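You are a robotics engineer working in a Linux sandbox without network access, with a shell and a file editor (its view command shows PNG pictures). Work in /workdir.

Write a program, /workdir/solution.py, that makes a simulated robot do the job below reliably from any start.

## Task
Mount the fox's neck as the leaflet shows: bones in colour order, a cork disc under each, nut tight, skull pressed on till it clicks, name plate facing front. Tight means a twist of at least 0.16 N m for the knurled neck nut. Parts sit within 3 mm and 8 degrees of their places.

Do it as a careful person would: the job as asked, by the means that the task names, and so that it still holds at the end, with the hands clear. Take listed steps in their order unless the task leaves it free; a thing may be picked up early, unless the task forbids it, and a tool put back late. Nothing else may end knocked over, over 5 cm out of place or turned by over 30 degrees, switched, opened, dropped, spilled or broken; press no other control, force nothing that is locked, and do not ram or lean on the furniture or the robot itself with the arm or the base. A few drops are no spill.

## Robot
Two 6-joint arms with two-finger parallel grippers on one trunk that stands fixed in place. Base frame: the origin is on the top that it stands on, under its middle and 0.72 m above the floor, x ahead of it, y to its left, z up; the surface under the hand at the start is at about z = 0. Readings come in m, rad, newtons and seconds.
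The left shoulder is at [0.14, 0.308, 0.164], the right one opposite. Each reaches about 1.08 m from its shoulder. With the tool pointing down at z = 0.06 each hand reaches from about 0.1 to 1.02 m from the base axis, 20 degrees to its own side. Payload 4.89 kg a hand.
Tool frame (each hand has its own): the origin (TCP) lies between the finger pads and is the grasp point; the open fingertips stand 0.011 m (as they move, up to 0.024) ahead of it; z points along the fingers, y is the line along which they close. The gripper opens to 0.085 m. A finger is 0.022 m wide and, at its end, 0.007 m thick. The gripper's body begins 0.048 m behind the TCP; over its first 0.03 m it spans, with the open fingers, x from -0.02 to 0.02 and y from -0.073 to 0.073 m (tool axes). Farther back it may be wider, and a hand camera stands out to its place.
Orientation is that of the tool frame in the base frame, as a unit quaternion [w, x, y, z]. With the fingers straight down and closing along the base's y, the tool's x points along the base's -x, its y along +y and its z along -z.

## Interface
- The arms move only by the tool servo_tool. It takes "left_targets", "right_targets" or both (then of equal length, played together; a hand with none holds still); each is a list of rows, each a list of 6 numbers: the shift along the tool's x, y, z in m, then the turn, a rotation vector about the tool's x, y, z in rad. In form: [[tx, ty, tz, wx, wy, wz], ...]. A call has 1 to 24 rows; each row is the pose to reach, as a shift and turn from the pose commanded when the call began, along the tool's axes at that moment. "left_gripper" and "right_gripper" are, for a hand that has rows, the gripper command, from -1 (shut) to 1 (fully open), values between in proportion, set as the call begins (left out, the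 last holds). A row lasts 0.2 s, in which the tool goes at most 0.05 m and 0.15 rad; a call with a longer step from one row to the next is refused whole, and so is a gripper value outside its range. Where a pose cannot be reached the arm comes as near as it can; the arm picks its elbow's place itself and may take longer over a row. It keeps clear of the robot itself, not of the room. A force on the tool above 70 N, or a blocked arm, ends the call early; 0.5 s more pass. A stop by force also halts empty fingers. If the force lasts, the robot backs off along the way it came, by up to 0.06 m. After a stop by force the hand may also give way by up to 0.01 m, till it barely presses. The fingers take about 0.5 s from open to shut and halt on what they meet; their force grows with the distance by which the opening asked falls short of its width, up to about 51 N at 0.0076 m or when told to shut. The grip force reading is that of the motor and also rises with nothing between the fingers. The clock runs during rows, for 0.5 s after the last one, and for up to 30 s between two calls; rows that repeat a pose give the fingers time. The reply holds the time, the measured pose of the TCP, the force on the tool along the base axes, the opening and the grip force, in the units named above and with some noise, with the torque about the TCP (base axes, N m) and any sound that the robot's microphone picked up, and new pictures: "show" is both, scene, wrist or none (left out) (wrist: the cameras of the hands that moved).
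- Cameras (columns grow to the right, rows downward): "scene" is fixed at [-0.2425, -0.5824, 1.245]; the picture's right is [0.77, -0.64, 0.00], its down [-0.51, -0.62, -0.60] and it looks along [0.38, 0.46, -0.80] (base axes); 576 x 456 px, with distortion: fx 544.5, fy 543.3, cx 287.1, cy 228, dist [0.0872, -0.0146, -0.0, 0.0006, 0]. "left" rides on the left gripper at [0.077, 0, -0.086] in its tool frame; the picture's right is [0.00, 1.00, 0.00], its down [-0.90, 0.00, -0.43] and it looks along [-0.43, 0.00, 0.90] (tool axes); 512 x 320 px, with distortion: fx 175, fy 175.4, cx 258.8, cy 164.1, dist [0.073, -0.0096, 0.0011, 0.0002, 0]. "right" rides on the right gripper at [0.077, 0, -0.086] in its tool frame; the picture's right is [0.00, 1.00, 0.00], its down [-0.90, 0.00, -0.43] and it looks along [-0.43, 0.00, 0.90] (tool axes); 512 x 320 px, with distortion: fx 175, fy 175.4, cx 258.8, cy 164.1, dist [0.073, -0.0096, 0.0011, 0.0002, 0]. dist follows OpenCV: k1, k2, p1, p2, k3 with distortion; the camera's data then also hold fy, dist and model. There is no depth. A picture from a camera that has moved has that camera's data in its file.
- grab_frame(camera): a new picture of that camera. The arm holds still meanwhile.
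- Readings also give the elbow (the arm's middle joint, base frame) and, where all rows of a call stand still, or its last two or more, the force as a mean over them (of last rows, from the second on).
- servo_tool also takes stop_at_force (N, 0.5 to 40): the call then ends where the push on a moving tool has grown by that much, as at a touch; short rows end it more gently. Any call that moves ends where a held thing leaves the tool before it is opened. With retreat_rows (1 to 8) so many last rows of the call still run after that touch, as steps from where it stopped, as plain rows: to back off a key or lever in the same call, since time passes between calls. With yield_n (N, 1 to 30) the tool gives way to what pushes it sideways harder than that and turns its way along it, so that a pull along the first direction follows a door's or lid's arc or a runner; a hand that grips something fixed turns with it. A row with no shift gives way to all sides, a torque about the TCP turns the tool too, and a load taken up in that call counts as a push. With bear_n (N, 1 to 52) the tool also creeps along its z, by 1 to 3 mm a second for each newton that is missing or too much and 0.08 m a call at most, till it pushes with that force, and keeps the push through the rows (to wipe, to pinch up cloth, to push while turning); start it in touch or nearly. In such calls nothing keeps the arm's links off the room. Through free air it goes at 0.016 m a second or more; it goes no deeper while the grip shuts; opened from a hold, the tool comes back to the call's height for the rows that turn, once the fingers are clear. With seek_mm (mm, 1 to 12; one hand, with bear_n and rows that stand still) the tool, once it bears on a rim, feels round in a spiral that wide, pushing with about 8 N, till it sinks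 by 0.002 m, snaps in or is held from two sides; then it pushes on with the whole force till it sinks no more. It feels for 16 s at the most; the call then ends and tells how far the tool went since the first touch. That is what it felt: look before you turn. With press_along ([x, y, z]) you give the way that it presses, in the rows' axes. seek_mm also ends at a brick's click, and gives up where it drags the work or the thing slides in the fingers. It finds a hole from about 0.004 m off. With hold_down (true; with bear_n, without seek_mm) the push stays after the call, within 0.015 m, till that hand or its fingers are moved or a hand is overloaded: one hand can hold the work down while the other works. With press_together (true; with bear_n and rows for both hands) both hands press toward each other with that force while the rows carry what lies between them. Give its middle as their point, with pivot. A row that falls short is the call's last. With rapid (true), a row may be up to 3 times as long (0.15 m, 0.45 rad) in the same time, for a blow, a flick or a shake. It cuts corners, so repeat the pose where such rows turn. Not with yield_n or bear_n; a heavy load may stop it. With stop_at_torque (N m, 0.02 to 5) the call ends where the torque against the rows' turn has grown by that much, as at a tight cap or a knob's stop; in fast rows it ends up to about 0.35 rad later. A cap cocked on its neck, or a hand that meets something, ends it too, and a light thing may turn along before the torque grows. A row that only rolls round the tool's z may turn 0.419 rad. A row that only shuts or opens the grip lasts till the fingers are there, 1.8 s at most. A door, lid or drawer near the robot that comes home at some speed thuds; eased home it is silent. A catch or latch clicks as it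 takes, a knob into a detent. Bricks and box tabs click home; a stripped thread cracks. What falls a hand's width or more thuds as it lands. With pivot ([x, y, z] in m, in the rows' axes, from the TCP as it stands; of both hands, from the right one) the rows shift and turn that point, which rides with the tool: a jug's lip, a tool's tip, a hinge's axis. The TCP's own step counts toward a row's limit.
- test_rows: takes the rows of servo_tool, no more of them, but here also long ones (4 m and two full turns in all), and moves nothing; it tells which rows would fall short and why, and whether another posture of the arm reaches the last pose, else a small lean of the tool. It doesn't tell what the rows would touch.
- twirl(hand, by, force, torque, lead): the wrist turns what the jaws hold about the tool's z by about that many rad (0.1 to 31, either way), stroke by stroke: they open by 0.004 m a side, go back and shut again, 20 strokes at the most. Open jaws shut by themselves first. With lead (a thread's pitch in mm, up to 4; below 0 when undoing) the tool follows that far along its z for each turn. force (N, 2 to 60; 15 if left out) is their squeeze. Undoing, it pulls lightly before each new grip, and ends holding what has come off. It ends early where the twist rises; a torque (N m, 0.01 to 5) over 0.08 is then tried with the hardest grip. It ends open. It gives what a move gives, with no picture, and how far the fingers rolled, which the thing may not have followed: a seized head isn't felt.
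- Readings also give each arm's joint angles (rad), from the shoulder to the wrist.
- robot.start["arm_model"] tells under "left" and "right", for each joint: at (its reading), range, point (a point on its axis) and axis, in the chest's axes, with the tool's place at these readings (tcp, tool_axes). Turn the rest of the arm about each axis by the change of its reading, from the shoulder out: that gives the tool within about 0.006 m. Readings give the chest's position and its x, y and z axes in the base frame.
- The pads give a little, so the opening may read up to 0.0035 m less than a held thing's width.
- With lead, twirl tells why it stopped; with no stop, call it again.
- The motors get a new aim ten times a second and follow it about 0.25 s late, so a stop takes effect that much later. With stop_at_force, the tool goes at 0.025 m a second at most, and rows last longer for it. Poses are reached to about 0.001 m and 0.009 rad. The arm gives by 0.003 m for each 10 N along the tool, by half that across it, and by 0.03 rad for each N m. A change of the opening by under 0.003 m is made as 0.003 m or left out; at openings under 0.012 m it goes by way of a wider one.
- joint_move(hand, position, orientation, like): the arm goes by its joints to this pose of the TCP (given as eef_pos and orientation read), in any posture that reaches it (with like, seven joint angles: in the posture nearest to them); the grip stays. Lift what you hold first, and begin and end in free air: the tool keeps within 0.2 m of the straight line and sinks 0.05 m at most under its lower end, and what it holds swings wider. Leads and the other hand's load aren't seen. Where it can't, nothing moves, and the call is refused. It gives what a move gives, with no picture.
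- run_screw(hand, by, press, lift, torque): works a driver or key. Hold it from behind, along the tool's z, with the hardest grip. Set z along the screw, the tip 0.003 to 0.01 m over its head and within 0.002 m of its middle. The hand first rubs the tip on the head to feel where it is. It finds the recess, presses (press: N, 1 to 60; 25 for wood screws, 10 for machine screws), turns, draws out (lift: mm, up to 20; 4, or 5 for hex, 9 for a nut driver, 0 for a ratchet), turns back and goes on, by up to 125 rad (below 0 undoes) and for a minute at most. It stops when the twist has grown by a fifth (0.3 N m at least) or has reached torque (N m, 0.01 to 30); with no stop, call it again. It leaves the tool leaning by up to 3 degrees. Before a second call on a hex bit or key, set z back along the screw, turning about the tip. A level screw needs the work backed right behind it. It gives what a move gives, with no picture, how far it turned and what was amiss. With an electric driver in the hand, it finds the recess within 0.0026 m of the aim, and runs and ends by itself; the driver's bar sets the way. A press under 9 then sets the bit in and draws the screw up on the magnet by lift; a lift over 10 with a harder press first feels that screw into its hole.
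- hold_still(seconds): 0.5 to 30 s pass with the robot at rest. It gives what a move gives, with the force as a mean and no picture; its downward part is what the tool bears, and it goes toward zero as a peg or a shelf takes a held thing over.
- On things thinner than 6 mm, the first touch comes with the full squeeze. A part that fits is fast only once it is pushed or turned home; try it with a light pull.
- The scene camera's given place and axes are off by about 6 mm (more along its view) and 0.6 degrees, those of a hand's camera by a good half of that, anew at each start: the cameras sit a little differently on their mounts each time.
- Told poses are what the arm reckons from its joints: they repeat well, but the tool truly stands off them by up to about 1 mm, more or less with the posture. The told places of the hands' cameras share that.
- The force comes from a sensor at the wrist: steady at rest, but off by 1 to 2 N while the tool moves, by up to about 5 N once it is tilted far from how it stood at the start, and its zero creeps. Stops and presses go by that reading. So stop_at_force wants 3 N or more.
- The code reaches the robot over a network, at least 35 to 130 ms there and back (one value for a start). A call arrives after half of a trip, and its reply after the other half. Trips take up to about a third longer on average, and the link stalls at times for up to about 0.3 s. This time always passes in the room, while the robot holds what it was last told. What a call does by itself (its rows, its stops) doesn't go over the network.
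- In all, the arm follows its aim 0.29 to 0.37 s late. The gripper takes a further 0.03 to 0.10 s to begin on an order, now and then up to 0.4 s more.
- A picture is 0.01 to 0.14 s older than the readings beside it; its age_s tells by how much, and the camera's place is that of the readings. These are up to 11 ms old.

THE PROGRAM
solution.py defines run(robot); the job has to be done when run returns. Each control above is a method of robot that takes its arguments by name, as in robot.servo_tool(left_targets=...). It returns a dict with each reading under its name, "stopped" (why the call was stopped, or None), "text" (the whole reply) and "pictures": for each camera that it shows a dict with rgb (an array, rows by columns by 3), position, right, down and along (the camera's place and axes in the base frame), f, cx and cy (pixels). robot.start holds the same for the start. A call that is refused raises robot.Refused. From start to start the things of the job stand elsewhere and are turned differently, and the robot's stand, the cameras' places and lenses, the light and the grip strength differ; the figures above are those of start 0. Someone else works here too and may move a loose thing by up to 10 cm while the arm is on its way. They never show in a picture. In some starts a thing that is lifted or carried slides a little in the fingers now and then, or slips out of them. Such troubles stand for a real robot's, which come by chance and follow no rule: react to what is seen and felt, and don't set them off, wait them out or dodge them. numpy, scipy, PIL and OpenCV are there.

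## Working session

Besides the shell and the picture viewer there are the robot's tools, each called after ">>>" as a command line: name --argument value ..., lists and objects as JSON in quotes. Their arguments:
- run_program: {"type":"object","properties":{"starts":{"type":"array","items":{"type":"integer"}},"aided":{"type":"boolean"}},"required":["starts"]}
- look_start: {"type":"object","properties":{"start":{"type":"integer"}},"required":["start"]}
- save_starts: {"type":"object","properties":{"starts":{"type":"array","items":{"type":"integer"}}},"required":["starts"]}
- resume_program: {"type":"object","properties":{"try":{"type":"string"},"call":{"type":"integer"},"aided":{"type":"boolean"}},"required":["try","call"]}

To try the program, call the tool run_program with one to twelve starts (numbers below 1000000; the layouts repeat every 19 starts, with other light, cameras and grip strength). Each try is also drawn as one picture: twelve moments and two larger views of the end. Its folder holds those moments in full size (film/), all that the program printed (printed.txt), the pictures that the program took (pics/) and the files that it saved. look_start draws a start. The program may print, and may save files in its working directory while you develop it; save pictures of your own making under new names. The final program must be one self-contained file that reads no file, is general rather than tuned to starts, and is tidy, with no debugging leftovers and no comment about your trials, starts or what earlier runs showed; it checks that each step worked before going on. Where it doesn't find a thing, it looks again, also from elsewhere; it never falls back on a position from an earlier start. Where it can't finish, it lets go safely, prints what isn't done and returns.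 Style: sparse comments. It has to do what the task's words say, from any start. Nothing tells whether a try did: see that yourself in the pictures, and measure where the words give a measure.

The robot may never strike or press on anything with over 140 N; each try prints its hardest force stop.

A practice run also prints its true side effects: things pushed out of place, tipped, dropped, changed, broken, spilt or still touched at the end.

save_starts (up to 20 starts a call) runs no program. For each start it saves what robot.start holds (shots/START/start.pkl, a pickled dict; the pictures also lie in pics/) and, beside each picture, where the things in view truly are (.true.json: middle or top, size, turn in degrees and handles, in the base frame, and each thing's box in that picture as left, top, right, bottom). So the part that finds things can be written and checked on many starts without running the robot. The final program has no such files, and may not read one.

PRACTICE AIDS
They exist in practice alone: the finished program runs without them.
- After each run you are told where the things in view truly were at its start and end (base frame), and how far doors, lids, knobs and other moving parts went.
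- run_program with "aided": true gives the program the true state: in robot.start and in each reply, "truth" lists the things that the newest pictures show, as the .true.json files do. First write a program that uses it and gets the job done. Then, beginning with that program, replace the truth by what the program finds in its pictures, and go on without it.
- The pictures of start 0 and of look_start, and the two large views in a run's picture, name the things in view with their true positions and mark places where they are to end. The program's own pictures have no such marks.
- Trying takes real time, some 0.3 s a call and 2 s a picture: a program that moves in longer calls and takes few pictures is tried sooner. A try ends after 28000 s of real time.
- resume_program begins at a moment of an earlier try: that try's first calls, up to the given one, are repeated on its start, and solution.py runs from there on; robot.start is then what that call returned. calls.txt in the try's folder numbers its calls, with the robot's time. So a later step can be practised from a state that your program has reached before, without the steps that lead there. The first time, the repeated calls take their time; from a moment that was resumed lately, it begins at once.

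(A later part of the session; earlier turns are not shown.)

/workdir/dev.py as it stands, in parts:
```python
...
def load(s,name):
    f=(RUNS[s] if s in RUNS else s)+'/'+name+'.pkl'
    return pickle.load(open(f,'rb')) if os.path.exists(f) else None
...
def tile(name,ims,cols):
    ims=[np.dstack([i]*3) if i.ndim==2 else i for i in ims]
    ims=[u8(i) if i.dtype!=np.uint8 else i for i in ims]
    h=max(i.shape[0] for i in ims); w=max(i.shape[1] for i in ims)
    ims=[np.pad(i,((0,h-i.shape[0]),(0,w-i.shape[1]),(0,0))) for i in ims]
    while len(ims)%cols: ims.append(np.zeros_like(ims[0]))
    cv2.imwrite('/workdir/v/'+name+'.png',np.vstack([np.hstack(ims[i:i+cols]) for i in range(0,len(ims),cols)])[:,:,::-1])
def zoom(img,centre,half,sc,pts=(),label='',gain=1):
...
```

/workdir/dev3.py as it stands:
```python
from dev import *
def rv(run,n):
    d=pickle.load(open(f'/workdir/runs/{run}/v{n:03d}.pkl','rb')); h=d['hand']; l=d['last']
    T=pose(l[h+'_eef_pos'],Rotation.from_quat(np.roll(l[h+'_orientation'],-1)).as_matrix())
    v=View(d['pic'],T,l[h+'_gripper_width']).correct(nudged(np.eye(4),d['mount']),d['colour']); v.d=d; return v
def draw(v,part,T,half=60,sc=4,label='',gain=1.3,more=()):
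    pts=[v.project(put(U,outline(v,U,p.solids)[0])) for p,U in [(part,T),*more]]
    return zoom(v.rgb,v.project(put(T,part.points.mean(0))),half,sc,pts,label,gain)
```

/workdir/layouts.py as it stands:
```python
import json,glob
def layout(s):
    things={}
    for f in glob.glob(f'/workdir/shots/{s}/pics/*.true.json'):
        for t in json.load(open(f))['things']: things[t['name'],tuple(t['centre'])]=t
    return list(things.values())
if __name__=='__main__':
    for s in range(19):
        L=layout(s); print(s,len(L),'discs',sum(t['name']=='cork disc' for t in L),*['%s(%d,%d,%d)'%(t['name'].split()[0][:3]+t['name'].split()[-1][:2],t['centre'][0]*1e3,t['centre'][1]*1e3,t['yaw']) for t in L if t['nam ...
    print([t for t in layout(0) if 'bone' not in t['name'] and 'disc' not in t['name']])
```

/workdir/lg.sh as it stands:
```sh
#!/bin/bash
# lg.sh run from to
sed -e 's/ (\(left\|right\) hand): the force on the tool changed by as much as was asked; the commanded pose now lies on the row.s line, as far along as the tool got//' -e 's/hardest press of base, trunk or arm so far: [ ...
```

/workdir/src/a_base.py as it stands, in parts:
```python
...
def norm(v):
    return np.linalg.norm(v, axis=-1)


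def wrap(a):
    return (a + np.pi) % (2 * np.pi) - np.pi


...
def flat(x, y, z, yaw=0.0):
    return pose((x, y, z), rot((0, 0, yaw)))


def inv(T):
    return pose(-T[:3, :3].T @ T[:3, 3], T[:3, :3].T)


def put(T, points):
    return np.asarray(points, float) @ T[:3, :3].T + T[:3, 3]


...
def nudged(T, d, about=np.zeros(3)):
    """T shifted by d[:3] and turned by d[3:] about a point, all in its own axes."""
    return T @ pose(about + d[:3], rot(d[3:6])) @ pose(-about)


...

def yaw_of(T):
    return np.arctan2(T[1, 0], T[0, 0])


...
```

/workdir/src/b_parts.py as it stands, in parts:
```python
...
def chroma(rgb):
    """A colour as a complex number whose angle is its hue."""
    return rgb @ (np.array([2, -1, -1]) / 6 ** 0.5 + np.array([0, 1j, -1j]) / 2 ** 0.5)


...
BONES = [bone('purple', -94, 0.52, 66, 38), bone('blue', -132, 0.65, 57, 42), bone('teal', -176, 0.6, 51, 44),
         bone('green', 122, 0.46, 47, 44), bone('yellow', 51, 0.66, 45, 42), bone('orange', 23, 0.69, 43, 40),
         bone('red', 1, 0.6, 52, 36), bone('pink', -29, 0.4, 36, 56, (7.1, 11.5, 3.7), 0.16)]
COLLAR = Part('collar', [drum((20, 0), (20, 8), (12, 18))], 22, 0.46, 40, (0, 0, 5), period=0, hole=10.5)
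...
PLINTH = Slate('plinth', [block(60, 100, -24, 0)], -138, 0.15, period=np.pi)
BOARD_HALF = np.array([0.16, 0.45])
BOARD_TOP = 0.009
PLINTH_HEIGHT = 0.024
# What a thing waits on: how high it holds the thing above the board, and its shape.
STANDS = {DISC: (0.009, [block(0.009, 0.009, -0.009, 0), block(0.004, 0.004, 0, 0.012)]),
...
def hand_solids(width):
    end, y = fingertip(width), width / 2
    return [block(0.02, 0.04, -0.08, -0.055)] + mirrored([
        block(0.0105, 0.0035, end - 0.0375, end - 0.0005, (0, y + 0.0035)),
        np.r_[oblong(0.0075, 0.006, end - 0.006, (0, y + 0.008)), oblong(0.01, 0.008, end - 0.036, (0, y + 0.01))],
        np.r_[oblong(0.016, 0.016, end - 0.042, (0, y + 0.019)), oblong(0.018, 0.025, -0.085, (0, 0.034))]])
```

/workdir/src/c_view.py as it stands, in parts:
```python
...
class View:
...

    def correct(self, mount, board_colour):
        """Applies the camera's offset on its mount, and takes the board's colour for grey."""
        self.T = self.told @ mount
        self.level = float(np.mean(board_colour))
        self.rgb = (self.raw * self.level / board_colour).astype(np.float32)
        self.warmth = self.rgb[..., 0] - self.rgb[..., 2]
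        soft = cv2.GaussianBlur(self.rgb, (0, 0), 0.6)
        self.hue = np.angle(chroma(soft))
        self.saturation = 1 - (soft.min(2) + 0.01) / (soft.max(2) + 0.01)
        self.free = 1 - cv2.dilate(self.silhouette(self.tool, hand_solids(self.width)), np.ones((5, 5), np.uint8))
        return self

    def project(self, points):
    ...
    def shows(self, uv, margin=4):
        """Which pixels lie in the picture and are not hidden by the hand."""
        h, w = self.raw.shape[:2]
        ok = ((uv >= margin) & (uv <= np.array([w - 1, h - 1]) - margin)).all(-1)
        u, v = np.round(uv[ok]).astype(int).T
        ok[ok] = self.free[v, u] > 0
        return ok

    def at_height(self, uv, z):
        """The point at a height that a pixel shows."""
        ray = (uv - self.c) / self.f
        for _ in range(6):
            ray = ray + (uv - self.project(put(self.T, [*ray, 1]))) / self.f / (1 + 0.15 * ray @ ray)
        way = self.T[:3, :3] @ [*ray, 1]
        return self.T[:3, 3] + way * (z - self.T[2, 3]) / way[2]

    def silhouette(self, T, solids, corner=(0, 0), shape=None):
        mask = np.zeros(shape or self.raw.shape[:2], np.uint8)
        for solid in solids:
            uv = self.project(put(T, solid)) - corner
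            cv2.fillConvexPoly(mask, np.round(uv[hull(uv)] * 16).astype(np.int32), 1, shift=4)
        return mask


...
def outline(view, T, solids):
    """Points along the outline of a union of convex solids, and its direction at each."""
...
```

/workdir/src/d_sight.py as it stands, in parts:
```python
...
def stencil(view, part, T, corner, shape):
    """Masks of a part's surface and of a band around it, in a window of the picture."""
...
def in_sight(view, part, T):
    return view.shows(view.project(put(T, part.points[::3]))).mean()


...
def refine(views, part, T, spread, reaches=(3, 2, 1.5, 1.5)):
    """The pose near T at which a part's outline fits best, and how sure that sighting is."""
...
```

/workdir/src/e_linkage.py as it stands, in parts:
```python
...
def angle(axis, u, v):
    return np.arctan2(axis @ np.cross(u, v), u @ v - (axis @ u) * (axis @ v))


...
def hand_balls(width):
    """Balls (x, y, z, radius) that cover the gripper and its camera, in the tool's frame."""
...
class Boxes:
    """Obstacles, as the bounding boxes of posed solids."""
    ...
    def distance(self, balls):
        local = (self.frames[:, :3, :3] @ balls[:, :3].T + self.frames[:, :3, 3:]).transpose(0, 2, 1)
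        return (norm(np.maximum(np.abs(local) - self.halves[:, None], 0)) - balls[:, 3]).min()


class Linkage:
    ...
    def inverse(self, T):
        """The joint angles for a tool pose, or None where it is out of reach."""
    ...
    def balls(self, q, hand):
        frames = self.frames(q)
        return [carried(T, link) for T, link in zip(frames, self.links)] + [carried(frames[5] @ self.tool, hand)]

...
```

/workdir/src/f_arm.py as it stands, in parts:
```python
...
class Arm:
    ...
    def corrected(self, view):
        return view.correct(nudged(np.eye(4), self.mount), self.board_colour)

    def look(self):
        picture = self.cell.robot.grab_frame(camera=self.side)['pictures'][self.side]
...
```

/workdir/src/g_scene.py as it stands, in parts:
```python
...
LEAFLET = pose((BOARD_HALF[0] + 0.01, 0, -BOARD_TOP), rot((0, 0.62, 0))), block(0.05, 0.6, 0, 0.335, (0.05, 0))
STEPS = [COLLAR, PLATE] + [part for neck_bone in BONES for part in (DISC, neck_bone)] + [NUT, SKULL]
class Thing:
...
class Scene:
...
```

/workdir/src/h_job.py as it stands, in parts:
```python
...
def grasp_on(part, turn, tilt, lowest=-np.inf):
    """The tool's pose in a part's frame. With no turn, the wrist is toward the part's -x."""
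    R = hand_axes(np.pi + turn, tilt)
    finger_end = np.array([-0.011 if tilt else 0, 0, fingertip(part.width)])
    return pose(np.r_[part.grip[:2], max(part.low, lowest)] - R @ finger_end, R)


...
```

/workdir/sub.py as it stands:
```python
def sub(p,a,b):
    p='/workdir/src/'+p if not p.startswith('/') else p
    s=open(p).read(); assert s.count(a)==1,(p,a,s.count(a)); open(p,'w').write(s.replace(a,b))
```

View /workdir/v/a.png

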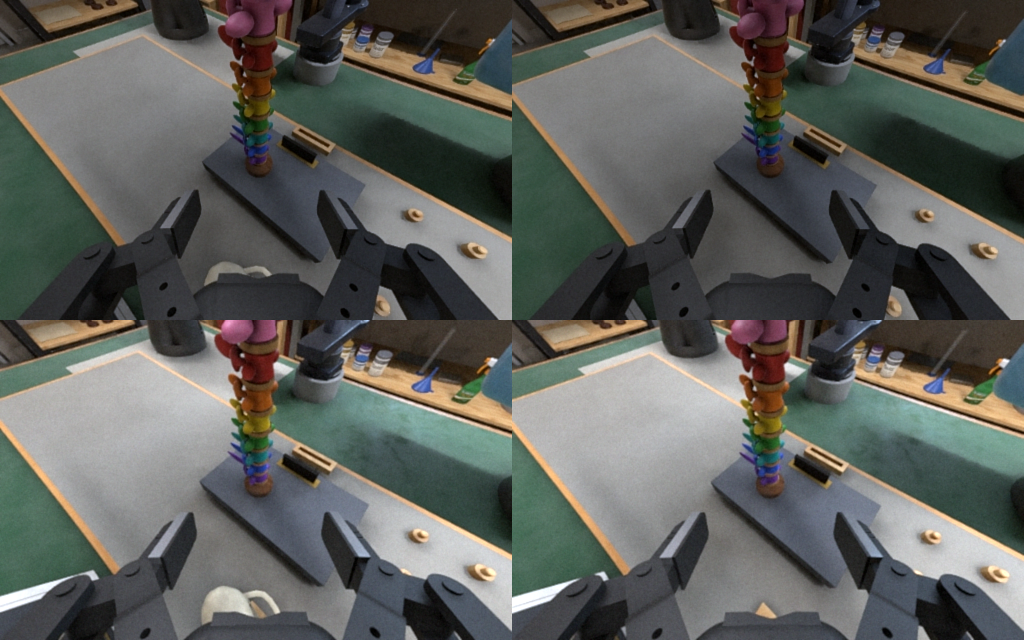

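```bash
cd /workdir && ./lg.sh 015_start2 16 17 190 | grep -av "view v\|^settle" | grep -a -A7 "^take" | cut -c1-170 | head -30; cat > t.py <<'E'
from dev3 import *
ims=[]
run='016_start5'
ks=[k for k in range(1,55) if pickle.load(open(f'runs/{run}/v{k:03d}.pkl','rb'))['part']]
print(ks)
for k in [ks[i] for i in (0,2,3,16,17,18,19,1)]:
    v=rv(run,k); P=v.d['plinth']
    im=zoom(v.rgb,(256,160),(200,130),1.2,[v.project(put(P,outline(v,P,PLINTH.solids)[0]))[::4]],f'{k}',1.3); ims.append(im)
tile('a',ims,3)
E
python3 t.py
```

```text
take cork disc [336.  -81.7   9. ] [   0.     0.  -122.9] turn -0.40 tilt 0.87
 900.9 l 3 T [345.4 -75.6  68.5] e [ 0.1 -0.3 -0.1] F [ 2.2 -1.3  1.7] w 38.1
 903.0 l 7 T [345.3 -75.7  41. ] e [-0.1 -0.3 -0.5] F [ 1.5 -1.2  1.8] w 38.1 4
 904.8 l 5 T [345.7 -75.7  33.8] e [ 0.3 -0.3  0.2] F [ 1.3 -1.7  2.4] w 38.1 4
 906.4 l 3 T [345.7 -75.7  33.8] e [ 0.3 -0.3  0.2] F [ 1.5 -1.8  2.3] w 22.7
 908.0 l 8 P [336.  -81.8  50.2] e [  0.    0.  -18.6] F [ 1.3 -1.6  1.2] w 17.6 stopped in row 6 (left hand): the held thing left the tool; the commanded pose is now the
TROUBLE the part slipped out of the fingers
STEP 16 cork disc
--
take cork disc [336.4 -82.5   9. ] [0. 0. 0.] turn -2.54 tilt 0.87
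 922.4 l 3 T [345.6 -76.2  68.9] e [-0.1 -0.1  0.3] F [ 1.1 -0.4  2. ] w 38.4
 924.6 l 7 T [345.5 -75.8  41.4] e [-0.2  0.3 -0.3] F [ 0.9 -0.9  1.7] w 38.4 4
 926.5 l 6 T [345.9 -76.1  33.6] e [0.2 0.  0. ] F [ 1.  -1.3  1.8] w 38.4 4
 928.1 l 3 T [345.9 -76.1  33.6] e [0.2 0.  0. ] F [ 1.2 -1.2  1.4] w 22.4
 930.5 l 8 P [336.1 -82.4  68.7] e [-0.1  0.2 -0.3] F [ 1.9 -1.3  1.5] w 22.4
 932.7 l 12 P [330.8   2.8 245.7] e [ 32.7 -77.7 -26.5] F [ 1.2 -1.2  1.6] w 18.2 heard: thud stopped in row 8 (left hand): the held thing left the tool; the commanded po
TROUBLE the part slipped out of the fingers
--
take cork disc [338.5 -41.5   9. ] [0. 0. 0.] turn -3.07 tilt 0.87
 946.5 l 3 T [349.4 -40.4  68.8] e [-0.4  0.3  0.2] F [ 2.  -1.2  1.2] w 38.1
 948.6 l 7 T [349.6 -40.5  42.1] e [-0.   0.1  0.4] F [ 1.2 -2.4  1.2] w 38.1 4
 950.6 l 6 T [349.5 -40.7  33.3] e [-0.1 -0.1 -0.3] F [ 1.9 -2.1  2. ] w 38.1 4
 952.2 l 3 T [349.6 -40.7  33.4] e [-0.  -0.1 -0.2] F [ 1.5 -1.8  1.7] w 23.7
 954.5 l 8 P [338.5 -41.1  69.1] e [-0.   0.3 -0.1] F [ 2.  -1.4  0.5] w 23.7
 958.3 l 15 P [299.7  79.  271.7] e [-0.2 -0.1 -0.5] F [ 1.3 -1.7  1.9] w 23.7
in hand cork disc [ 0.1  0.4 -0. ] [ 0. -0.  0.] 0.51
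[12, 15, 17, 19, 21, 23, 25, 27, 29, 31, 33, 35, 37, 39, 41, 43, 45, 47, 49, 53]
```

View /workdir/v/a.png

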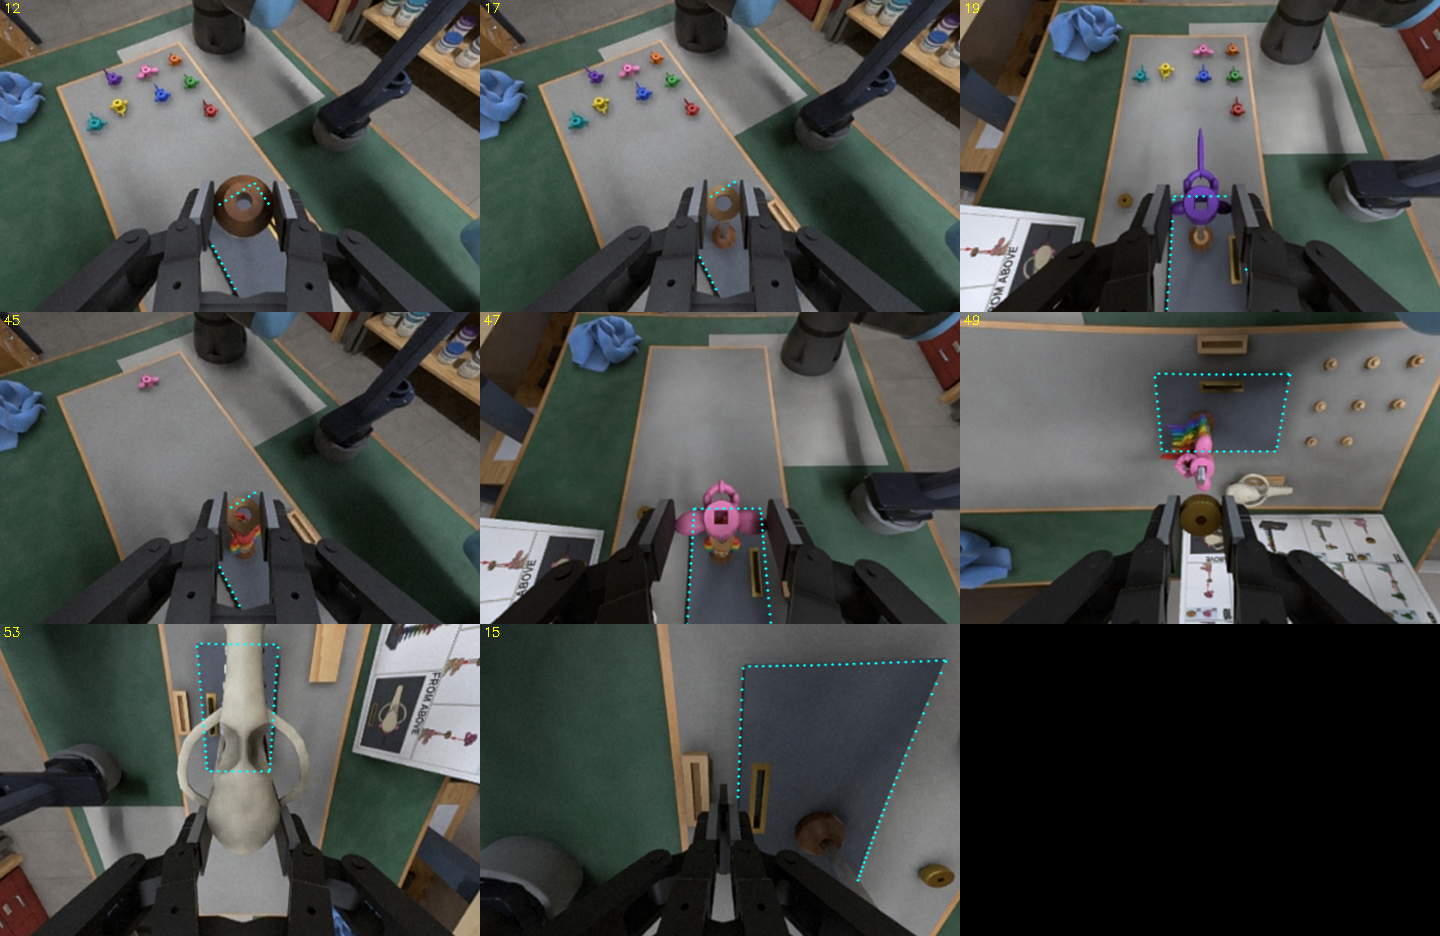

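```bash
cd /workdir && cp -r src src_016 && cat sub.py && cat > e.py <<'E'
from sub import sub
sub('c_view.py','''    def correct(self, mount, board_colour):
        """Applies the camera's offset on its mount, and takes the board's colour for grey."""
        self.T = self.told @ mount
        self.level = float(np.mean(board_colour))
        self.rgb = (self.raw * self.level / board_colour).astype(np.float32)
        self.warmth = self.rgb[..., 0] - self.rgb[..., 2]
        soft = cv2.GaussianBlur(self.rgb, (0, 0), 0.6)
        self.hue = np.angle(chroma(soft))
        self.saturation = 1 - (soft.min(2) + 0.01) / (soft.max(2) + 0.01)
        self.free = 1 - cv2.dilate(self.silhouette(self.tool, hand_solids(self.width)), np.ones((5, 5), np.uint8))
        return self
''','''    def correct(self, mount, board_colour, scene=None):
        """Applies the camera's offset on its mount, and takes the board's colour for grey."""
        self.T = self.told @ mount
        self.free = 1 - cv2.dilate(self.silhouette(self.tool, hand_solids(self.width)), np.ones((5, 5), np.uint8))
        self.level = float(np.mean(board_colour))
        self.rgb = (self.raw * self.level / board_colour).astype(np.float32)
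        if scene and scene.plinth is not None:
            self.rgb /= self.local_tint(scene)
        self.warmth = self.rgb[..., 0] - self.rgb[..., 2]
        soft = cv2.GaussianBlur(self.rgb, (0, 0), 0.6)
        self.hue = np.angle(chroma(soft))
        self.saturation = 1 - (soft.min(2) + 0.01) / (soft.max(2) + 0.01)
        return self

    def local_tint(self, scene):
        """The light's colour across the picture, from the bare parts of the board."""
        uv = np.indices(self.free.shape)[::-1, 2::4, 2::4].transpose(1, 2, 0)
        bare = (self.free[2::4, 2::4] * covers(scene.board, BOARD_HALF - 0.012, self.at_height(uv, BOARD_TOP))
                * ~covers(scene.plinth, PLINTH_HALF + 0.02, self.at_height(uv, scene.plinth[2, 3])))
        shade = np.log(cv2.resize(self.rgb, bare.shape[::-1], interpolation=cv2.INTER_AREA) + 0.01)
        shade -= shade.mean(2, keepdims=True)
        tint, blur = 0, 0.04 * self.f[0] / self.T[2, 3] / 4
        for tolerance in (0.25, 0.12):
            weight = bare / (1 + (norm(shade - tint) / tolerance) ** 4)
            tint = cv2.GaussianBlur(shade * weight[..., None], (0, 0), blur)
            tint /= cv2.GaussianBlur(weight, (0, 0), blur)[..., None] + 0.03
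        return np.exp(cv2.resize(tint, self.free.shape[::-1]))
''')
sub('c_view.py','''        """The point at a height that a pixel shows."""
        ray = (uv - self.c) / self.f
        for _ in range(6):
            ray = ray + (uv - self.project(put(self.T, [*ray, 1]))) / self.f / (1 + 0.15 * ray @ ray)
        way = self.T[:3, :3] @ [*ray, 1]
        return self.T[:3, 3] + way * (z - self.T[2, 3]) / way[2]
''','''        """The points at a height that pixels show."""
        ray = np.insert((uv - self.c) / self.f, 2, 1, -1)
        for _ in range(6):
            ray[..., :2] += (uv - self.project(put(self.T, ray))) / self.f / (0.85 + 0.15 * norm(ray)[..., None] ** 2)
        way = ray @ self.T[:3, :3].T
        return self.T[:3, 3] + way * (z - self.T[2, 3]) / np.minimum(way[..., 2:], -0.01)
''')
sub('a_base.py','''def yaw_of(T):''','''def covers(T, half, points):
    """Whether points lie over a rectangle."""
    return (np.abs(put(inv(T), points)[..., :2]) < half).all(-1)


def yaw_of(T):''')
sub('b_parts.py','PLINTH_HEIGHT = 0.024\n','PLINTH_HALF = np.array([0.06, 0.1])\nPLINTH_HEIGHT = 0.024\n')
sub('f_arm.py','self.board_colour)\n\n    def look','self.board_colour, self.cell.scene)\n\n    def look')
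E
python3 e.py
cat >> dev3.py <<'E'
def state(run,n=0):
    d=pickle.load(open(f'/workdir/runs/{run}/state{n:02d}.pkl','rb')); s=Scene(); s.board,s.plinth=d['board'],d['plinth']; s.d=d
    P={p.name:p for p in STEPS}
    for k in ('loose','stands','mounted'): setattr(s,k,[Thing(P[a],T) for a,T in d[k]])
    return s
def rvs(run,n,s,tint=True):
    v=rv(run,n); a=s.d['arms'][v.d['hand']=='right']
    return v.correct(nudged(np.eye(4),a['mount']),a['board_colour'],s if tint else None)
E
cat > t.py <<'E'
from dev3 import *
import time
ims=[]
for st in (3,4,5,6,7,8,9,10,11,13,14,15):
    run=f'016_start{st}'; s=state(run)
    if st==3: s.loose.append(Thing(BONES[0],flat(0.367,-0.379,0.009,-np.pi/2)))
    for tint in (0,1):
        vs=[rvs(run,n,s,tint) for n in (1,2,3,4)]
        sc={}
        for t in s.loose:
            x=[refine([v],t.part,t.T,[0.003,0.003,0,0,0,0.1*bool(t.part.period)],(5,3,2,1.5))[1] for v in vs if in_sight(v,t.part,t.T)>0.9]
            sc.setdefault(t.part.name,[]).append(np.mean(sorted(x)[-2:]) if x else 0)
        print(st,tint,' '.join(f'{k[:3]} {min(v):.2f}' for k,v in sorted(sc.items())))
        if st in (3,9): ims.append(vs[1].rgb*1.3)
tile('a',ims,2)
E
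python3 t.py 2>&1 | head -40
```

```text
def sub(p,a,b):
    p='/workdir/src/'+p if not p.startswith('/') else p
    s=open(p).read(); assert s.count(a)==1,(p,a,s.count(a)); open(p,'w').write(s.replace(a,b))
3 0 blu 0.79 col 0.97 cor 0.85 gre 0.84 nam 0.68 nut 0.83 ora 0.92 pin 0.84 pur 0.52 red 0.91 sku 0.93 tea 0.81 yel 0.85
3 1 blu 0.80 col 0.91 cor 0.87 gre 0.88 nam 0.68 nut 0.83 ora 0.93 pin 0.81 pur 0.81 red 0.90 sku 0.92 tea 0.81 yel 0.83
4 0 blu 0.78 col 0.82 cor 0.88 gre 0.84 nam 0.77 nut 0.80 ora 0.91 pin 0.93 pur 0.78 red 0.81 sku 0.87 tea 0.75 yel 0.88
4 1 blu 0.79 col 0.74 cor 0.89 gre 0.83 nam 0.77 nut 0.79 ora 0.90 pin 0.86 pur 0.80 red 0.83 sku 0.88 tea 0.75 yel 0.85
5 0 blu 0.81 col 0.93 cor 0.88 gre 0.88 nam 0.82 nut 0.82 ora 0.89 pin 0.90 pur 0.78 red 0.91 sku 0.83 tea 0.80 yel 0.85
5 1 blu 0.82 col 0.91 cor 0.84 gre 0.86 nam 0.82 nut 0.82 ora 0.92 pin 0.87 pur 0.78 red 0.90 sku 0.86 tea 0.81 yel 0.87
6 0 blu 0.80 col 0.89 cor 0.86 gre 0.86 nam 0.83 nut 0.72 ora 0.89 pin 0.91 pur 0.73 red 0.82 sku 0.83 tea 0.76 yel 0.79
6 1 blu 0.79 col 0.87 cor 0.81 gre 0.86 nam 0.83 nut 0.72 ora 0.89 pin 0.91 pur 0.72 red 0.79 sku 0.86 tea 0.74 yel 0.80
7 0 blu 0.82 col 0.94 cor 0.93 gre 0.88 nam 0.72 nut 0.81 ora 0.90 pin 0.90 pur 0.68 red 0.87 sku 0.87 tea 0.79 yel 0.82
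7 1 blu 0.82 col 0.93 cor 0.90 gre 0.87 nam 0.73 nut 0.82 ora 0.90 pin 0.78 pur 0.71 red 0.85 sku 0.89 tea 0.79 yel 0.80
8 0 blu 0.82 col 0.94 cor 0.90 gre 0.89 nam 0.82 nut 0.83 ora 0.94 pin 0.94 pur 0.78 red 0.89 sku 0.91 tea 0.80 yel 0.90
8 1 blu 0.82 col 0.91 cor 0.91 gre 0.90 nam 0.82 nut 0.83 ora 0.93 pin 0.91 pur 0.79 red 0.89 sku 0.93 tea 0.80 yel 0.88
9 0 blu 0.83 col 0.92 cor 0.85 gre 0.91 nam 0.76 nut 0.87 ora 0.93 pin 0.93 pur 0.74 red 0.90 sku 0.88 tea 0.88 yel 0.85
9 1 blu 0.86 col 0.87 cor 0.87 gre 0.89 nam 0.76 nut 0.80 ora 0.93 pin 0.91 pur 0.78 red 0.90 sku 0.88 tea 0.88 yel 0.85
10 0 blu 0.81 col 0.85 cor 0.91 gre 0.90 nam 0.79 nut 0.89 ora 0.94 pin 0.92 pur 0.75 red 0.91 sku 0.94 tea 0.85 yel 0.83
10 1 blu 0.82 col 0.85 cor 0.90 gre 0.89 nam 0.78 nut 0.89 ora 0.92 pin 0.89 pur 0.76 red 0.91 sku 0.95 tea 0.86 yel 0.83
11 0 blu 0.81 col 0.92 cor 0.89 gre 0.88 nam 0.72 nut 0.85 ora 0.92 pin 0.89 pur 0.80 red 0.92 sku 0.81 tea 0.80 yel 0.90
11 1 blu 0.80 col 0.92 cor 0.88 gre 0.86 nam 0.72 nut 0.84 ora 0.92 pin 0.91 pur 0.80 red 0.92 sku 0.84 tea 0.80 yel 0.89
13 0 blu 0.81 col 0.92 cor 0.93 gre 0.86 nam 0.71 nut 0.83 ora 0.91 pin 0.93 pur 0.70 red 0.90 sku 0.91 tea 0.76 yel 0.86
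13 1 blu 0.81 col 0.84 cor 0.91 gre 0.88 nam 0.72 nut 0.83 ora 0.91 pin 0.71 pur 0.73 red 0.90 sku 0.91 tea 0.79 yel 0.84
14 0 blu 0.78 col 0.72 cor 0.85 gre 0.91 nam 0.73 nut 0.82 ora 0.91 pin 0.86 pur 0.78 red 0.87 sku 0.87 tea 0.86 yel 0.85
14 1 blu 0.81 col 0.67 cor 0.87 gre 0.89 nam 0.74 nut 0.81 ora 0.91 pin 0.85 pur 0.77 red 0.90 sku 0.90 tea 0.85 yel 0.84
15 0 blu 0.81 col 0.84 cor 0.86 gre 0.90 nam 0.73 nut 0.83 ora 0.93 pin 0.91 pur 0.74 red 0.89 sku 0.91 tea 0.83 yel 0.89
15 1 blu 0.77 col 0.77 cor 0.88 gre 0.89 nam 0.73 nut 0.80 ora 0.88 pin 0.84 pur 0.78 red 0.88 sku 0.93 tea 0.81 yel 0.87
```

```bash
cd /workdir && cat > t.py <<'E'
from dev3 import *
import collections
D=collections.defaultdict(list); ims=[]
for st in (3,4,5,6,7,8,9,10,11,13,14,15):
    run=f'016_start{st}'; s=state(run)
    if st==3: s.loose.append(Thing(BONES[0],flat(0.367,-0.379,0.009,-np.pi/2)))
    for tint in (0,1):
        for n in range(1,12):
            v=rvs(run,n,s,tint)
            for t in s.loose:
                if type(t.part) is Part and in_sight(v,t.part,t.T)>0.95 and norm(v.T[:2,3]-t.T[:2,3])<0.25:
                    T,sc=refine([v],t.part,t.T,[0.003,0.003,0,0,0,0.1*bool(t.part.period)],(5,3,2))
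                    if sc<0.3: continue
                    ins=stencil(v,t.part,T,(0,0),None)[0]&v.free>0; c=np.median(v.rgb[ins],0)
                    D[t.part.name,tint].append((np.degrees(wrap(np.angle(chroma(c))-t.part.hue)),1-c.min()/c.max(),t.part.saturation))
            if st in (13,14) and n==2 and tint: ims+= [v.rgb*1.3, 0.5*(rvs(run,n,s,0).rgb/(v.rgb+1e-4))**3]
for k in sorted(D):
    a=np.array(D[k]); print(k,len(a),'hue',np.percentile(a[:,0],[0,5,50,95,100]).round(0),'sat',np.percentile(a[:,1],[0,5,50,95,100]),a[0,2])
tile('a',ims,2)
E
python3 t.py 2>&1 | head -40
```

```text
('blue bone', 0) 24 hue [-4. -1.  0.  3.  5.] sat [0.48 0.51 0.56 0.6  0.6 ] 0.65
('blue bone', 1) 24 hue [-3. -2. -0.  2.  3.] sat [0.52 0.52 0.57 0.59 0.6 ] 0.65
('collar', 0) 33 hue [-2. -2.  1.  3.  4.] sat [0.35 0.38 0.48 0.53 0.55] 0.46
('collar', 1) 33 hue [-3. -3.  1.  3.  3.] sat [0.32 0.34 0.45 0.52 0.52] 0.46
('cork disc', 0) 205 hue [-5. -2.  1.  5.  8.] sat [0.28 0.35 0.4  0.47 0.5 ] 0.4
('cork disc', 1) 205 hue [-4. -1.  2.  6.  7.] sat [0.32 0.33 0.38 0.46 0.48] 0.4
('green bone', 0) 12 hue [-1. -1.  1.  3.  4.] sat [0.38 0.39 0.4  0.42 0.42] 0.46
('green bone', 1) 12 hue [-0. -0.  1.  3.  3.] sat [0.38 0.38 0.39 0.41 0.42] 0.46
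('nut', 0) 81 hue [-5. -2. -0.  2.  3.] sat [0.39 0.46 0.57 0.65 0.67] 0.58
('nut', 1) 81 hue [-5. -3. -0.  2.  3.] sat [0.37 0.46 0.56 0.65 0.67] 0.58
('orange bone', 0) 12 hue [-3. -2. -1.  0.  0.] sat [0.58 0.59 0.61 0.63 0.64] 0.69
('orange bone', 1) 12 hue [-3. -2. -1.  1.  1.] sat [0.55 0.56 0.59 0.62 0.62] 0.69
('pink bone', 0) 12 hue [-3. -3.  0.  8.  8.] sat [0.34 0.35 0.37 0.4  0.41] 0.4
('pink bone', 1) 12 hue [-12.  -8.  -4.  -2.  -1.] sat [0.32 0.33 0.35 0.36 0.36] 0.4
('purple bone', 0) 12 hue [-2. -2.  1. 12. 16.] sat [0.37 0.39 0.43 0.46 0.47] 0.52
('purple bone', 1) 12 hue [-4. -4. -2. -0. -0.] sat [0.42 0.42 0.45 0.48 0.49] 0.52
('red bone', 0) 24 hue [-5. -3. -0.  1.  1.] sat [0.44 0.45 0.51 0.55 0.57] 0.6
('red bone', 1) 24 hue [-5. -2. -0.  1.  2.] sat [0.43 0.46 0.51 0.55 0.57] 0.6
('teal bone', 0) 24 hue [-4. -3. -0.  2.  2.] sat [0.47 0.49 0.52 0.57 0.6 ] 0.6
('teal bone', 1) 24 hue [-2. -0.  1.  2.  2.] sat [0.5  0.51 0.53 0.56 0.6 ] 0.6
('yellow bone', 0) 24 hue [-4. -2. -0.  2.  2.] sat [0.53 0.53 0.56 0.61 0.62] 0.66
('yellow bone', 1) 24 hue [-2. -1.  0.  1.  2.] sat [0.51 0.52 0.55 0.58 0.6 ] 0.66
```

View /workdir/v/a.png

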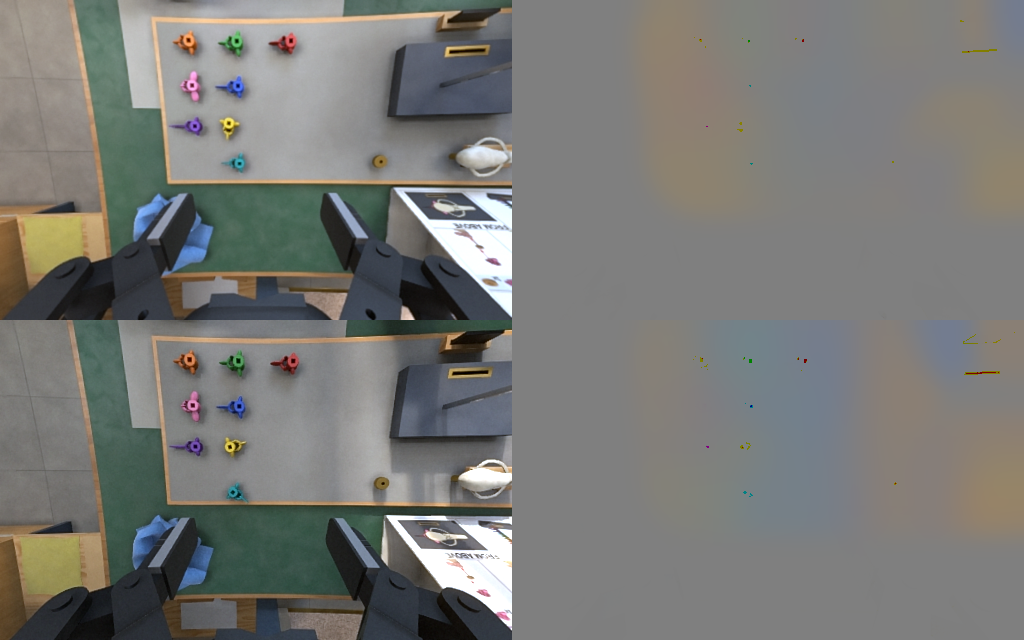

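```bash
cd /workdir && ./lg.sh 016_start11 0 1 200 | head -9; ls runs/016_start11/film; cat > t.py <<'E'
from dev3 import *
run='016_start11'; s=state(run)
v=rvs(run,11,s); l=v.d['last']; print(l['left_joint angles'])
ims=[v.rgb*1.2, rvs(run,4,s).rgb*1.2]
f=sorted(glob.glob(f'runs/{run}/film/*.png'))
ims+=[cv2.imread(x)[:,:,::-1] for x in f[0:2]]
tile('a',ims,2)
E
python3 t.py; cat t3.py | head -30; wc -l mock.py
```

```text
STEP 0 collar
  71.6 l 11 T [406.4 341.   93.3] e [ 0.7 -0.3  0.1] F [ 0.7 -1.1  1.8] w 85.3
   view v011
take collar [396.8 333.4   9. ] [0. 0. 0.] turn -2.54 tilt 0.87
  73.2 l 3 T [405.3 339.2  68. ] e [ 0.1 -0.  -0.2] F [ 0.9 -1.3  2.2] w 50.4
  75.4 l 7 T [405.2 339.   40.9] e [-0.  -0.2 -0.2] F [ 0.5 -0.9  2.1] w 50.4 4
  77.2 l 5 T [405.3 339.2  33.6] e [ 0.1 -0.   0.4] F [ 0.5 -1.   2. ] w 50.4 4 the left wrist leant on something, up to 8 N
  78.8 l 3 T [405.4 339.3  33.7] e [0.2 0.1 0.5] F [ 0.4 -1.   2.2] w 38.5
  81.1 l 8 P [396.6 333.2  68.5] e [-0.  -0.1 -0. ] F [ 0.7 -1.1  1.3] w 38.5
00_0s.png
01_66s.png
02_91s.png
03_134s.png
04_193s.png
05_275s.png
06_343s.png
07_479s.png
08_662s.png
09_862s.png
10_992s.png
11_1118s.png
[-0.323, 0.272, 0.0, 1.99, 1.407, 1.358, 0.178]
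from mock import *
def why(arm,goal,balls=None,without=None):
    L=arm.linkage; q=L.inverse(goal)
    if q is None: print('unreachable'); return
    other=next(a for a in arm.cell.arms if a is not arm); ob=np.concatenate(other.linkage.balls(other.joints,other.balls()))
    boxes=arm.cell.scene.obstacles(without); links=L.balls(q,arm.balls() if balls is None else balls)
    b=links[5]; d=[boxes.distance(b[i:i+1]) for i in range(len(b))]; i=np.argmin(d)
    print('  at',goal[:3,3]*1e3,'yaw %.2f'%wrap(yaw_of(goal)+np.pi),'boxes',[int(boxes.distance(l)*1e3) for l in links[1:]],'other %.0f'%(1e3*between(np.concatenate(links[1:]),ob)),'hand-fore %.0f'%(1e3*between(links[5],links[2])),'wrist-upper %.0f'%(1e3*between(np.concatenate(links[4:]),np.concatenate(links[:2]))), 'low',[round((l[:,2]-l[:,3]).min()*1e3) for l in links[2:]],'ball',b[i]*1e3)
old=Arm.travel
def travel(self,goal,opening=None):
    try: return old(self,goal,opening)
    except Trouble as e:
        print(e); [why(self,moved(self.aim,UP*z)) for z in (0,.05,.1,.15,.2)]; why(self,goal); raise SystemExit
Arm.travel=travel
if __name__=='__main__':
  for n in sys.argv[1:]:
    try:
        if n!='v': dry(int(n),'v' in sys.argv)
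    except SystemExit: pass
57 mock.py
```

View /workdir/v/a.png

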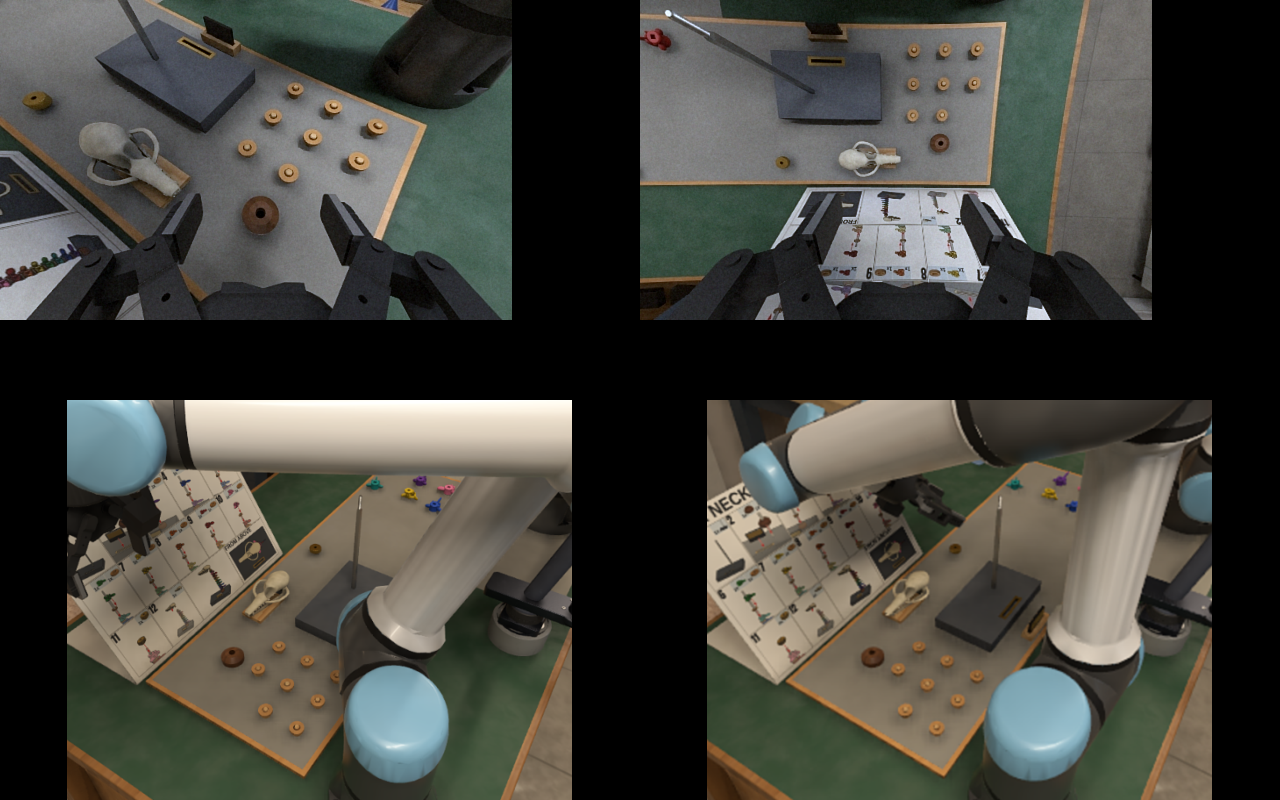

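```bash
cd /workdir && cat mock.py && cat > t.py <<'E'
from dev3 import *
run='016_start11'; s=state(run)
st=pickle.load(open(glob.glob('shots/11/start.pkl')[0],'rb'))
class C: reply=st; scene=s
a=Arm(C,'left')
T=flat(0.3968,0.3334,0.009)@grasp_on(COLLAR,-2.54,0.87,0.0006)
q=a.linkage.inverse(T); links=a.linkage.balls(q,hand_balls(0.05))
B=Boxes([(s.board@LEAFLET[0],[LEAFLET[1]])])
for l in links[2:5]+[links[5][-4:]]:
    for b in l: print(b*1e3,'%.0f'%(1e3*B.distance(b[None])))
print(s.board[:3,3])
E
python3 t.py 2>&1 | tail -14
```

```text
"""Kinematic dry run of the job (no vision, no contacts)."""
import dev,sys,pickle,time,types
from dev import *
from layouts import layout
DEF={'purple':(367,-401),'blue':(291,-308),'teal':(443,-305),'green':(215,-303),'yellow':(367,-302),'orange':(215,-389),'red':(215,-206),'pink':(291,-386)}
def world(s):
    L={t['name']:t for t in layout(s)}; out=[]
    def at(part,name,c,yaw,z):
        t=L.get(name); 
        if t: c=np.array(t['centre'][:2])*1e3; yaw=t['yaw']
        mid=(part.points.min(0)+part.points.max(0))/2*[1,0,0]
        return Thing(part,flat(c[0]*MM,c[1]*MM,z,np.radians(yaw))@pose(-mid))
    for b in BONES: n=b.name.split()[0]; out.append(at(b,n+' neck bone',DEF[n],-90,.009))
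    out.append(at(COLLAR,'wooden collar',(400,350),0,.009)); out.append(at(NUT,'',(440,0),0,.009))
    out.append(at(SKULL,'',(430,187),-90,.012)); out.append(at(PLATE,'',(192,110),90,.014))
    for x,y in [(220,275),(220,335),(220,395),(280,275),(280,335),(280,395),(340,275),(340,335)]: out.append(at(DISC,'',(x,y),0,.018))
    return out
class Robot:
    def __init__(s,n):
        s.start=pickle.load(open(f'shots/{n}/start.pkl','rb')); s.state={k:v for k,v in s.start.items() if k!='pictures'}; s.state.update(text='',stopped=None,right_wrist_torque=[0,0,0]); s.calls=0
    def servo_tool(s,**o):
        arm=next(a for a in s.job.arms if a.side+'_targets' in o); rows=np.array(o[arm.side+'_targets']); prev=np.eye(4); s.calls+=1
        assert len(rows)<=24
        for r in rows:
            T=pose(r[:3],rot(r[3:])); d,t=gap(prev,T); prev=T
            assert d<=.05 and t<=.15,(d,t)
            s.state['time_s']+=max(.2,d/.025 if 'stop_at_force' in o else 0)
            q=arm.linkage.inverse(arm.aim@T)
            if q is None: print('   UNREACHABLE',arm.side,(arm.aim@T)[:3,3]); continue
            old=np.array(s.state[arm.side+'_joint angles'])[arm.linkage.real]
            if np.abs(q-old).max()>.45: print('   JUMP',arm.side,q-old)
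            full=np.zeros(7); full[arm.linkage.real]=q; s.state[arm.side+'_joint angles']=full
        T=arm.aim@T; s.state['time_s']+=.6
        s.state[arm.side+'_eef_pos']=T[:3,3]; s.state[arm.side+'_orientation']=np.roll(Rotation.from_matrix(T[:3,:3]).as_quat(),1)
        w=arm.opening
        if getattr(s,'near',None) is not None and w<s.near: w=s.near-.001
        s.state[arm.side+'_gripper_width']=w
        return dict(s.state)
    def twirl(s,**o): return dict(s.state,stopped='the twist rose',text='stopped: twist')
class Dry(Job):
    def find_furniture(self,views):
        self.scene.board=flat(.33,0,.009); self.scene.plinth=flat(.29,.11,.033); self.scene.loose=world(self.n)
        self.scene.stands=[Thing(t.part,t.T) for t in self.scene.loose if t.part in STANDS]; return True
    def take(self,arm,thing,*a):
        self.robot.near=thing.part.width; return Job.take(self,arm,thing,*a)
def dry(n,verbose=False):
    dev.note=(lambda *a:print('  ',*a)) if verbose else (lambda *a:print('  ',*a) if a[0] in('TROUBLE','put down') else 0)
    dev.keep_state=lambda *a:0; dev.trace=dev.trace if verbose else lambda *a:0
    Arm.look=lambda a:None; Scene.update=Scene.find_stands=lambda *a,**k:None
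    dev.refine=lambda v,p,T,*a:(T,1.0); dev.calibrate=lambda v,c,m,p:(m,p,1.0); dev.sight_slot=lambda v,p:(p,1.0)
    R=Robot(n); J=R.job=Dry(R); J.n=n; t0=time.time()
    try: J.run()
    finally: print(n,'time %.0f calls %d cpu %.0f'%(R.state['time_s'],R.calls,time.time()-t0),'mounted',len(J.scene.mounted))
    return J
if __name__=='__main__':
    for n in sys.argv[1:]:
        if n!='v': dry(int(n),'v' in sys.argv)
[393.9  523.29 338.15  45.  ] 238
[424.52 533.46 301.28  45.  ] 191
[455.15 543.63 264.4   45.  ] 145
[210.15 462.27 559.41  70.  ] 491
[455.15 543.63 264.4   56.  ] 134
[475.18 483.37 264.38  56.  ] 118
[495.21 423.12 264.37  56.  ] 102
[526.52 433.49 226.82  56.  ] 54
[557.82 443.86 189.27  56.  ] 7
[468.26 382.45  97.71  40.  ] 43
[487.16 395.43 117.06  40.  ] 38
[506.07 408.41 136.4   40.  ] 34
[524.97 421.38 155.75  40.  ] 30
[0.33 0.   0.01]
```

```bash
cd /workdir && grep -ah "^seated" runs/016_start*/log.txt runs/015*/log.txt | sed 's/[][]/ /g' | awk '{k=$2; z=$NF; n[k]++; if(!(k in lo)||z<lo[k])lo[k]=z; if(!(k in hi)||z>hi[k])hi[k]=z} END{for(k in n)print k,n[k],lo[k],hi[k]}'; cat > t.py <<'E'
from dev3 import *
run='016_start9'; s=state(run)
ims=[]
for n in (16,19,21):
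    v=rvs(run,n,s); ims.append(zoom(v.rgb,v.project(np.array([0.205,0.11,0.02])),(26,20),9,label=str(n),gain=1.6))
v=rvs(run,19,s); c=v.project(np.array([0.205,0.11,0.02])).astype(int)
for dy in range(-10,10): p=v.rgb[c[1]+dy,c[0]-6:c[0]+6].mean(0); print(dy,p,'%.0f %.2f'%(np.degrees(np.angle(chroma(p))),1-p.min()/p.max()),end=' | ' if dy%2==0 else '\n')
print(v.level)
run='016_start5'; s=state(run)
for n in (13,14,50):
    v=rvs(run,n,s); ims.append(zoom(v.rgb,v.project(np.array([0.192,0.11,0.03] if n<50 else [0.246,0.11,0.04])),(52,40),4.5,label=str(n),gain=1.6))
tile('a',ims,3)
E
python3 t.py
```

```text
orange 12 -1.2 0.3
purple 12 -0.7 0.5
red 12 -0.9 0.6
yellow 12 -0.7 0.5
plate 13 -0.5 0.2
pink 12 -0.9 1.
cork 97 3.8 5.5
green 12 -0.6 1.4
teal 12 -1.1 0.1
blue 12 -0.7 0.2
collar 14 -0.8 0.7
-10 [0.46 0.41 0.36] 33 0.23 | -9 [0.27 0.22 0.16] 34 0.42
-8 [0.17 0.13 0.08] 34 0.55 | -7 [0.17 0.14 0.11] 31 0.33
-6 [0.15 0.13 0.12] 29 0.20 | -5 [0.12 0.11 0.11] 18 0.09
-4 [0.11 0.11 0.1 ] 4 0.02 | -3 [0.1 0.1 0.1] -3 0.04
-2 [0.1  0.1  0.09] 32 0.08 | -1 [0.1  0.09 0.06] 43 0.32
0 [0.13 0.11 0.07] 44 0.50 | 1 [0.21 0.19 0.12] 45 0.43
2 [0.2  0.17 0.08] 46 0.62 | 3 [0.22 0.19 0.1 ] 46 0.55
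4 [0.19 0.16 0.07] 46 0.62 | 5 [0.16 0.14 0.06] 45 0.65
6 [0.16 0.14 0.08] 46 0.49 | 7 [0.15 0.14 0.1 ] 48 0.30
8 [0.16 0.15 0.14] 47 0.09 | 9 [0.16 0.16 0.16] 26 0.01
0.3280063569545746
```

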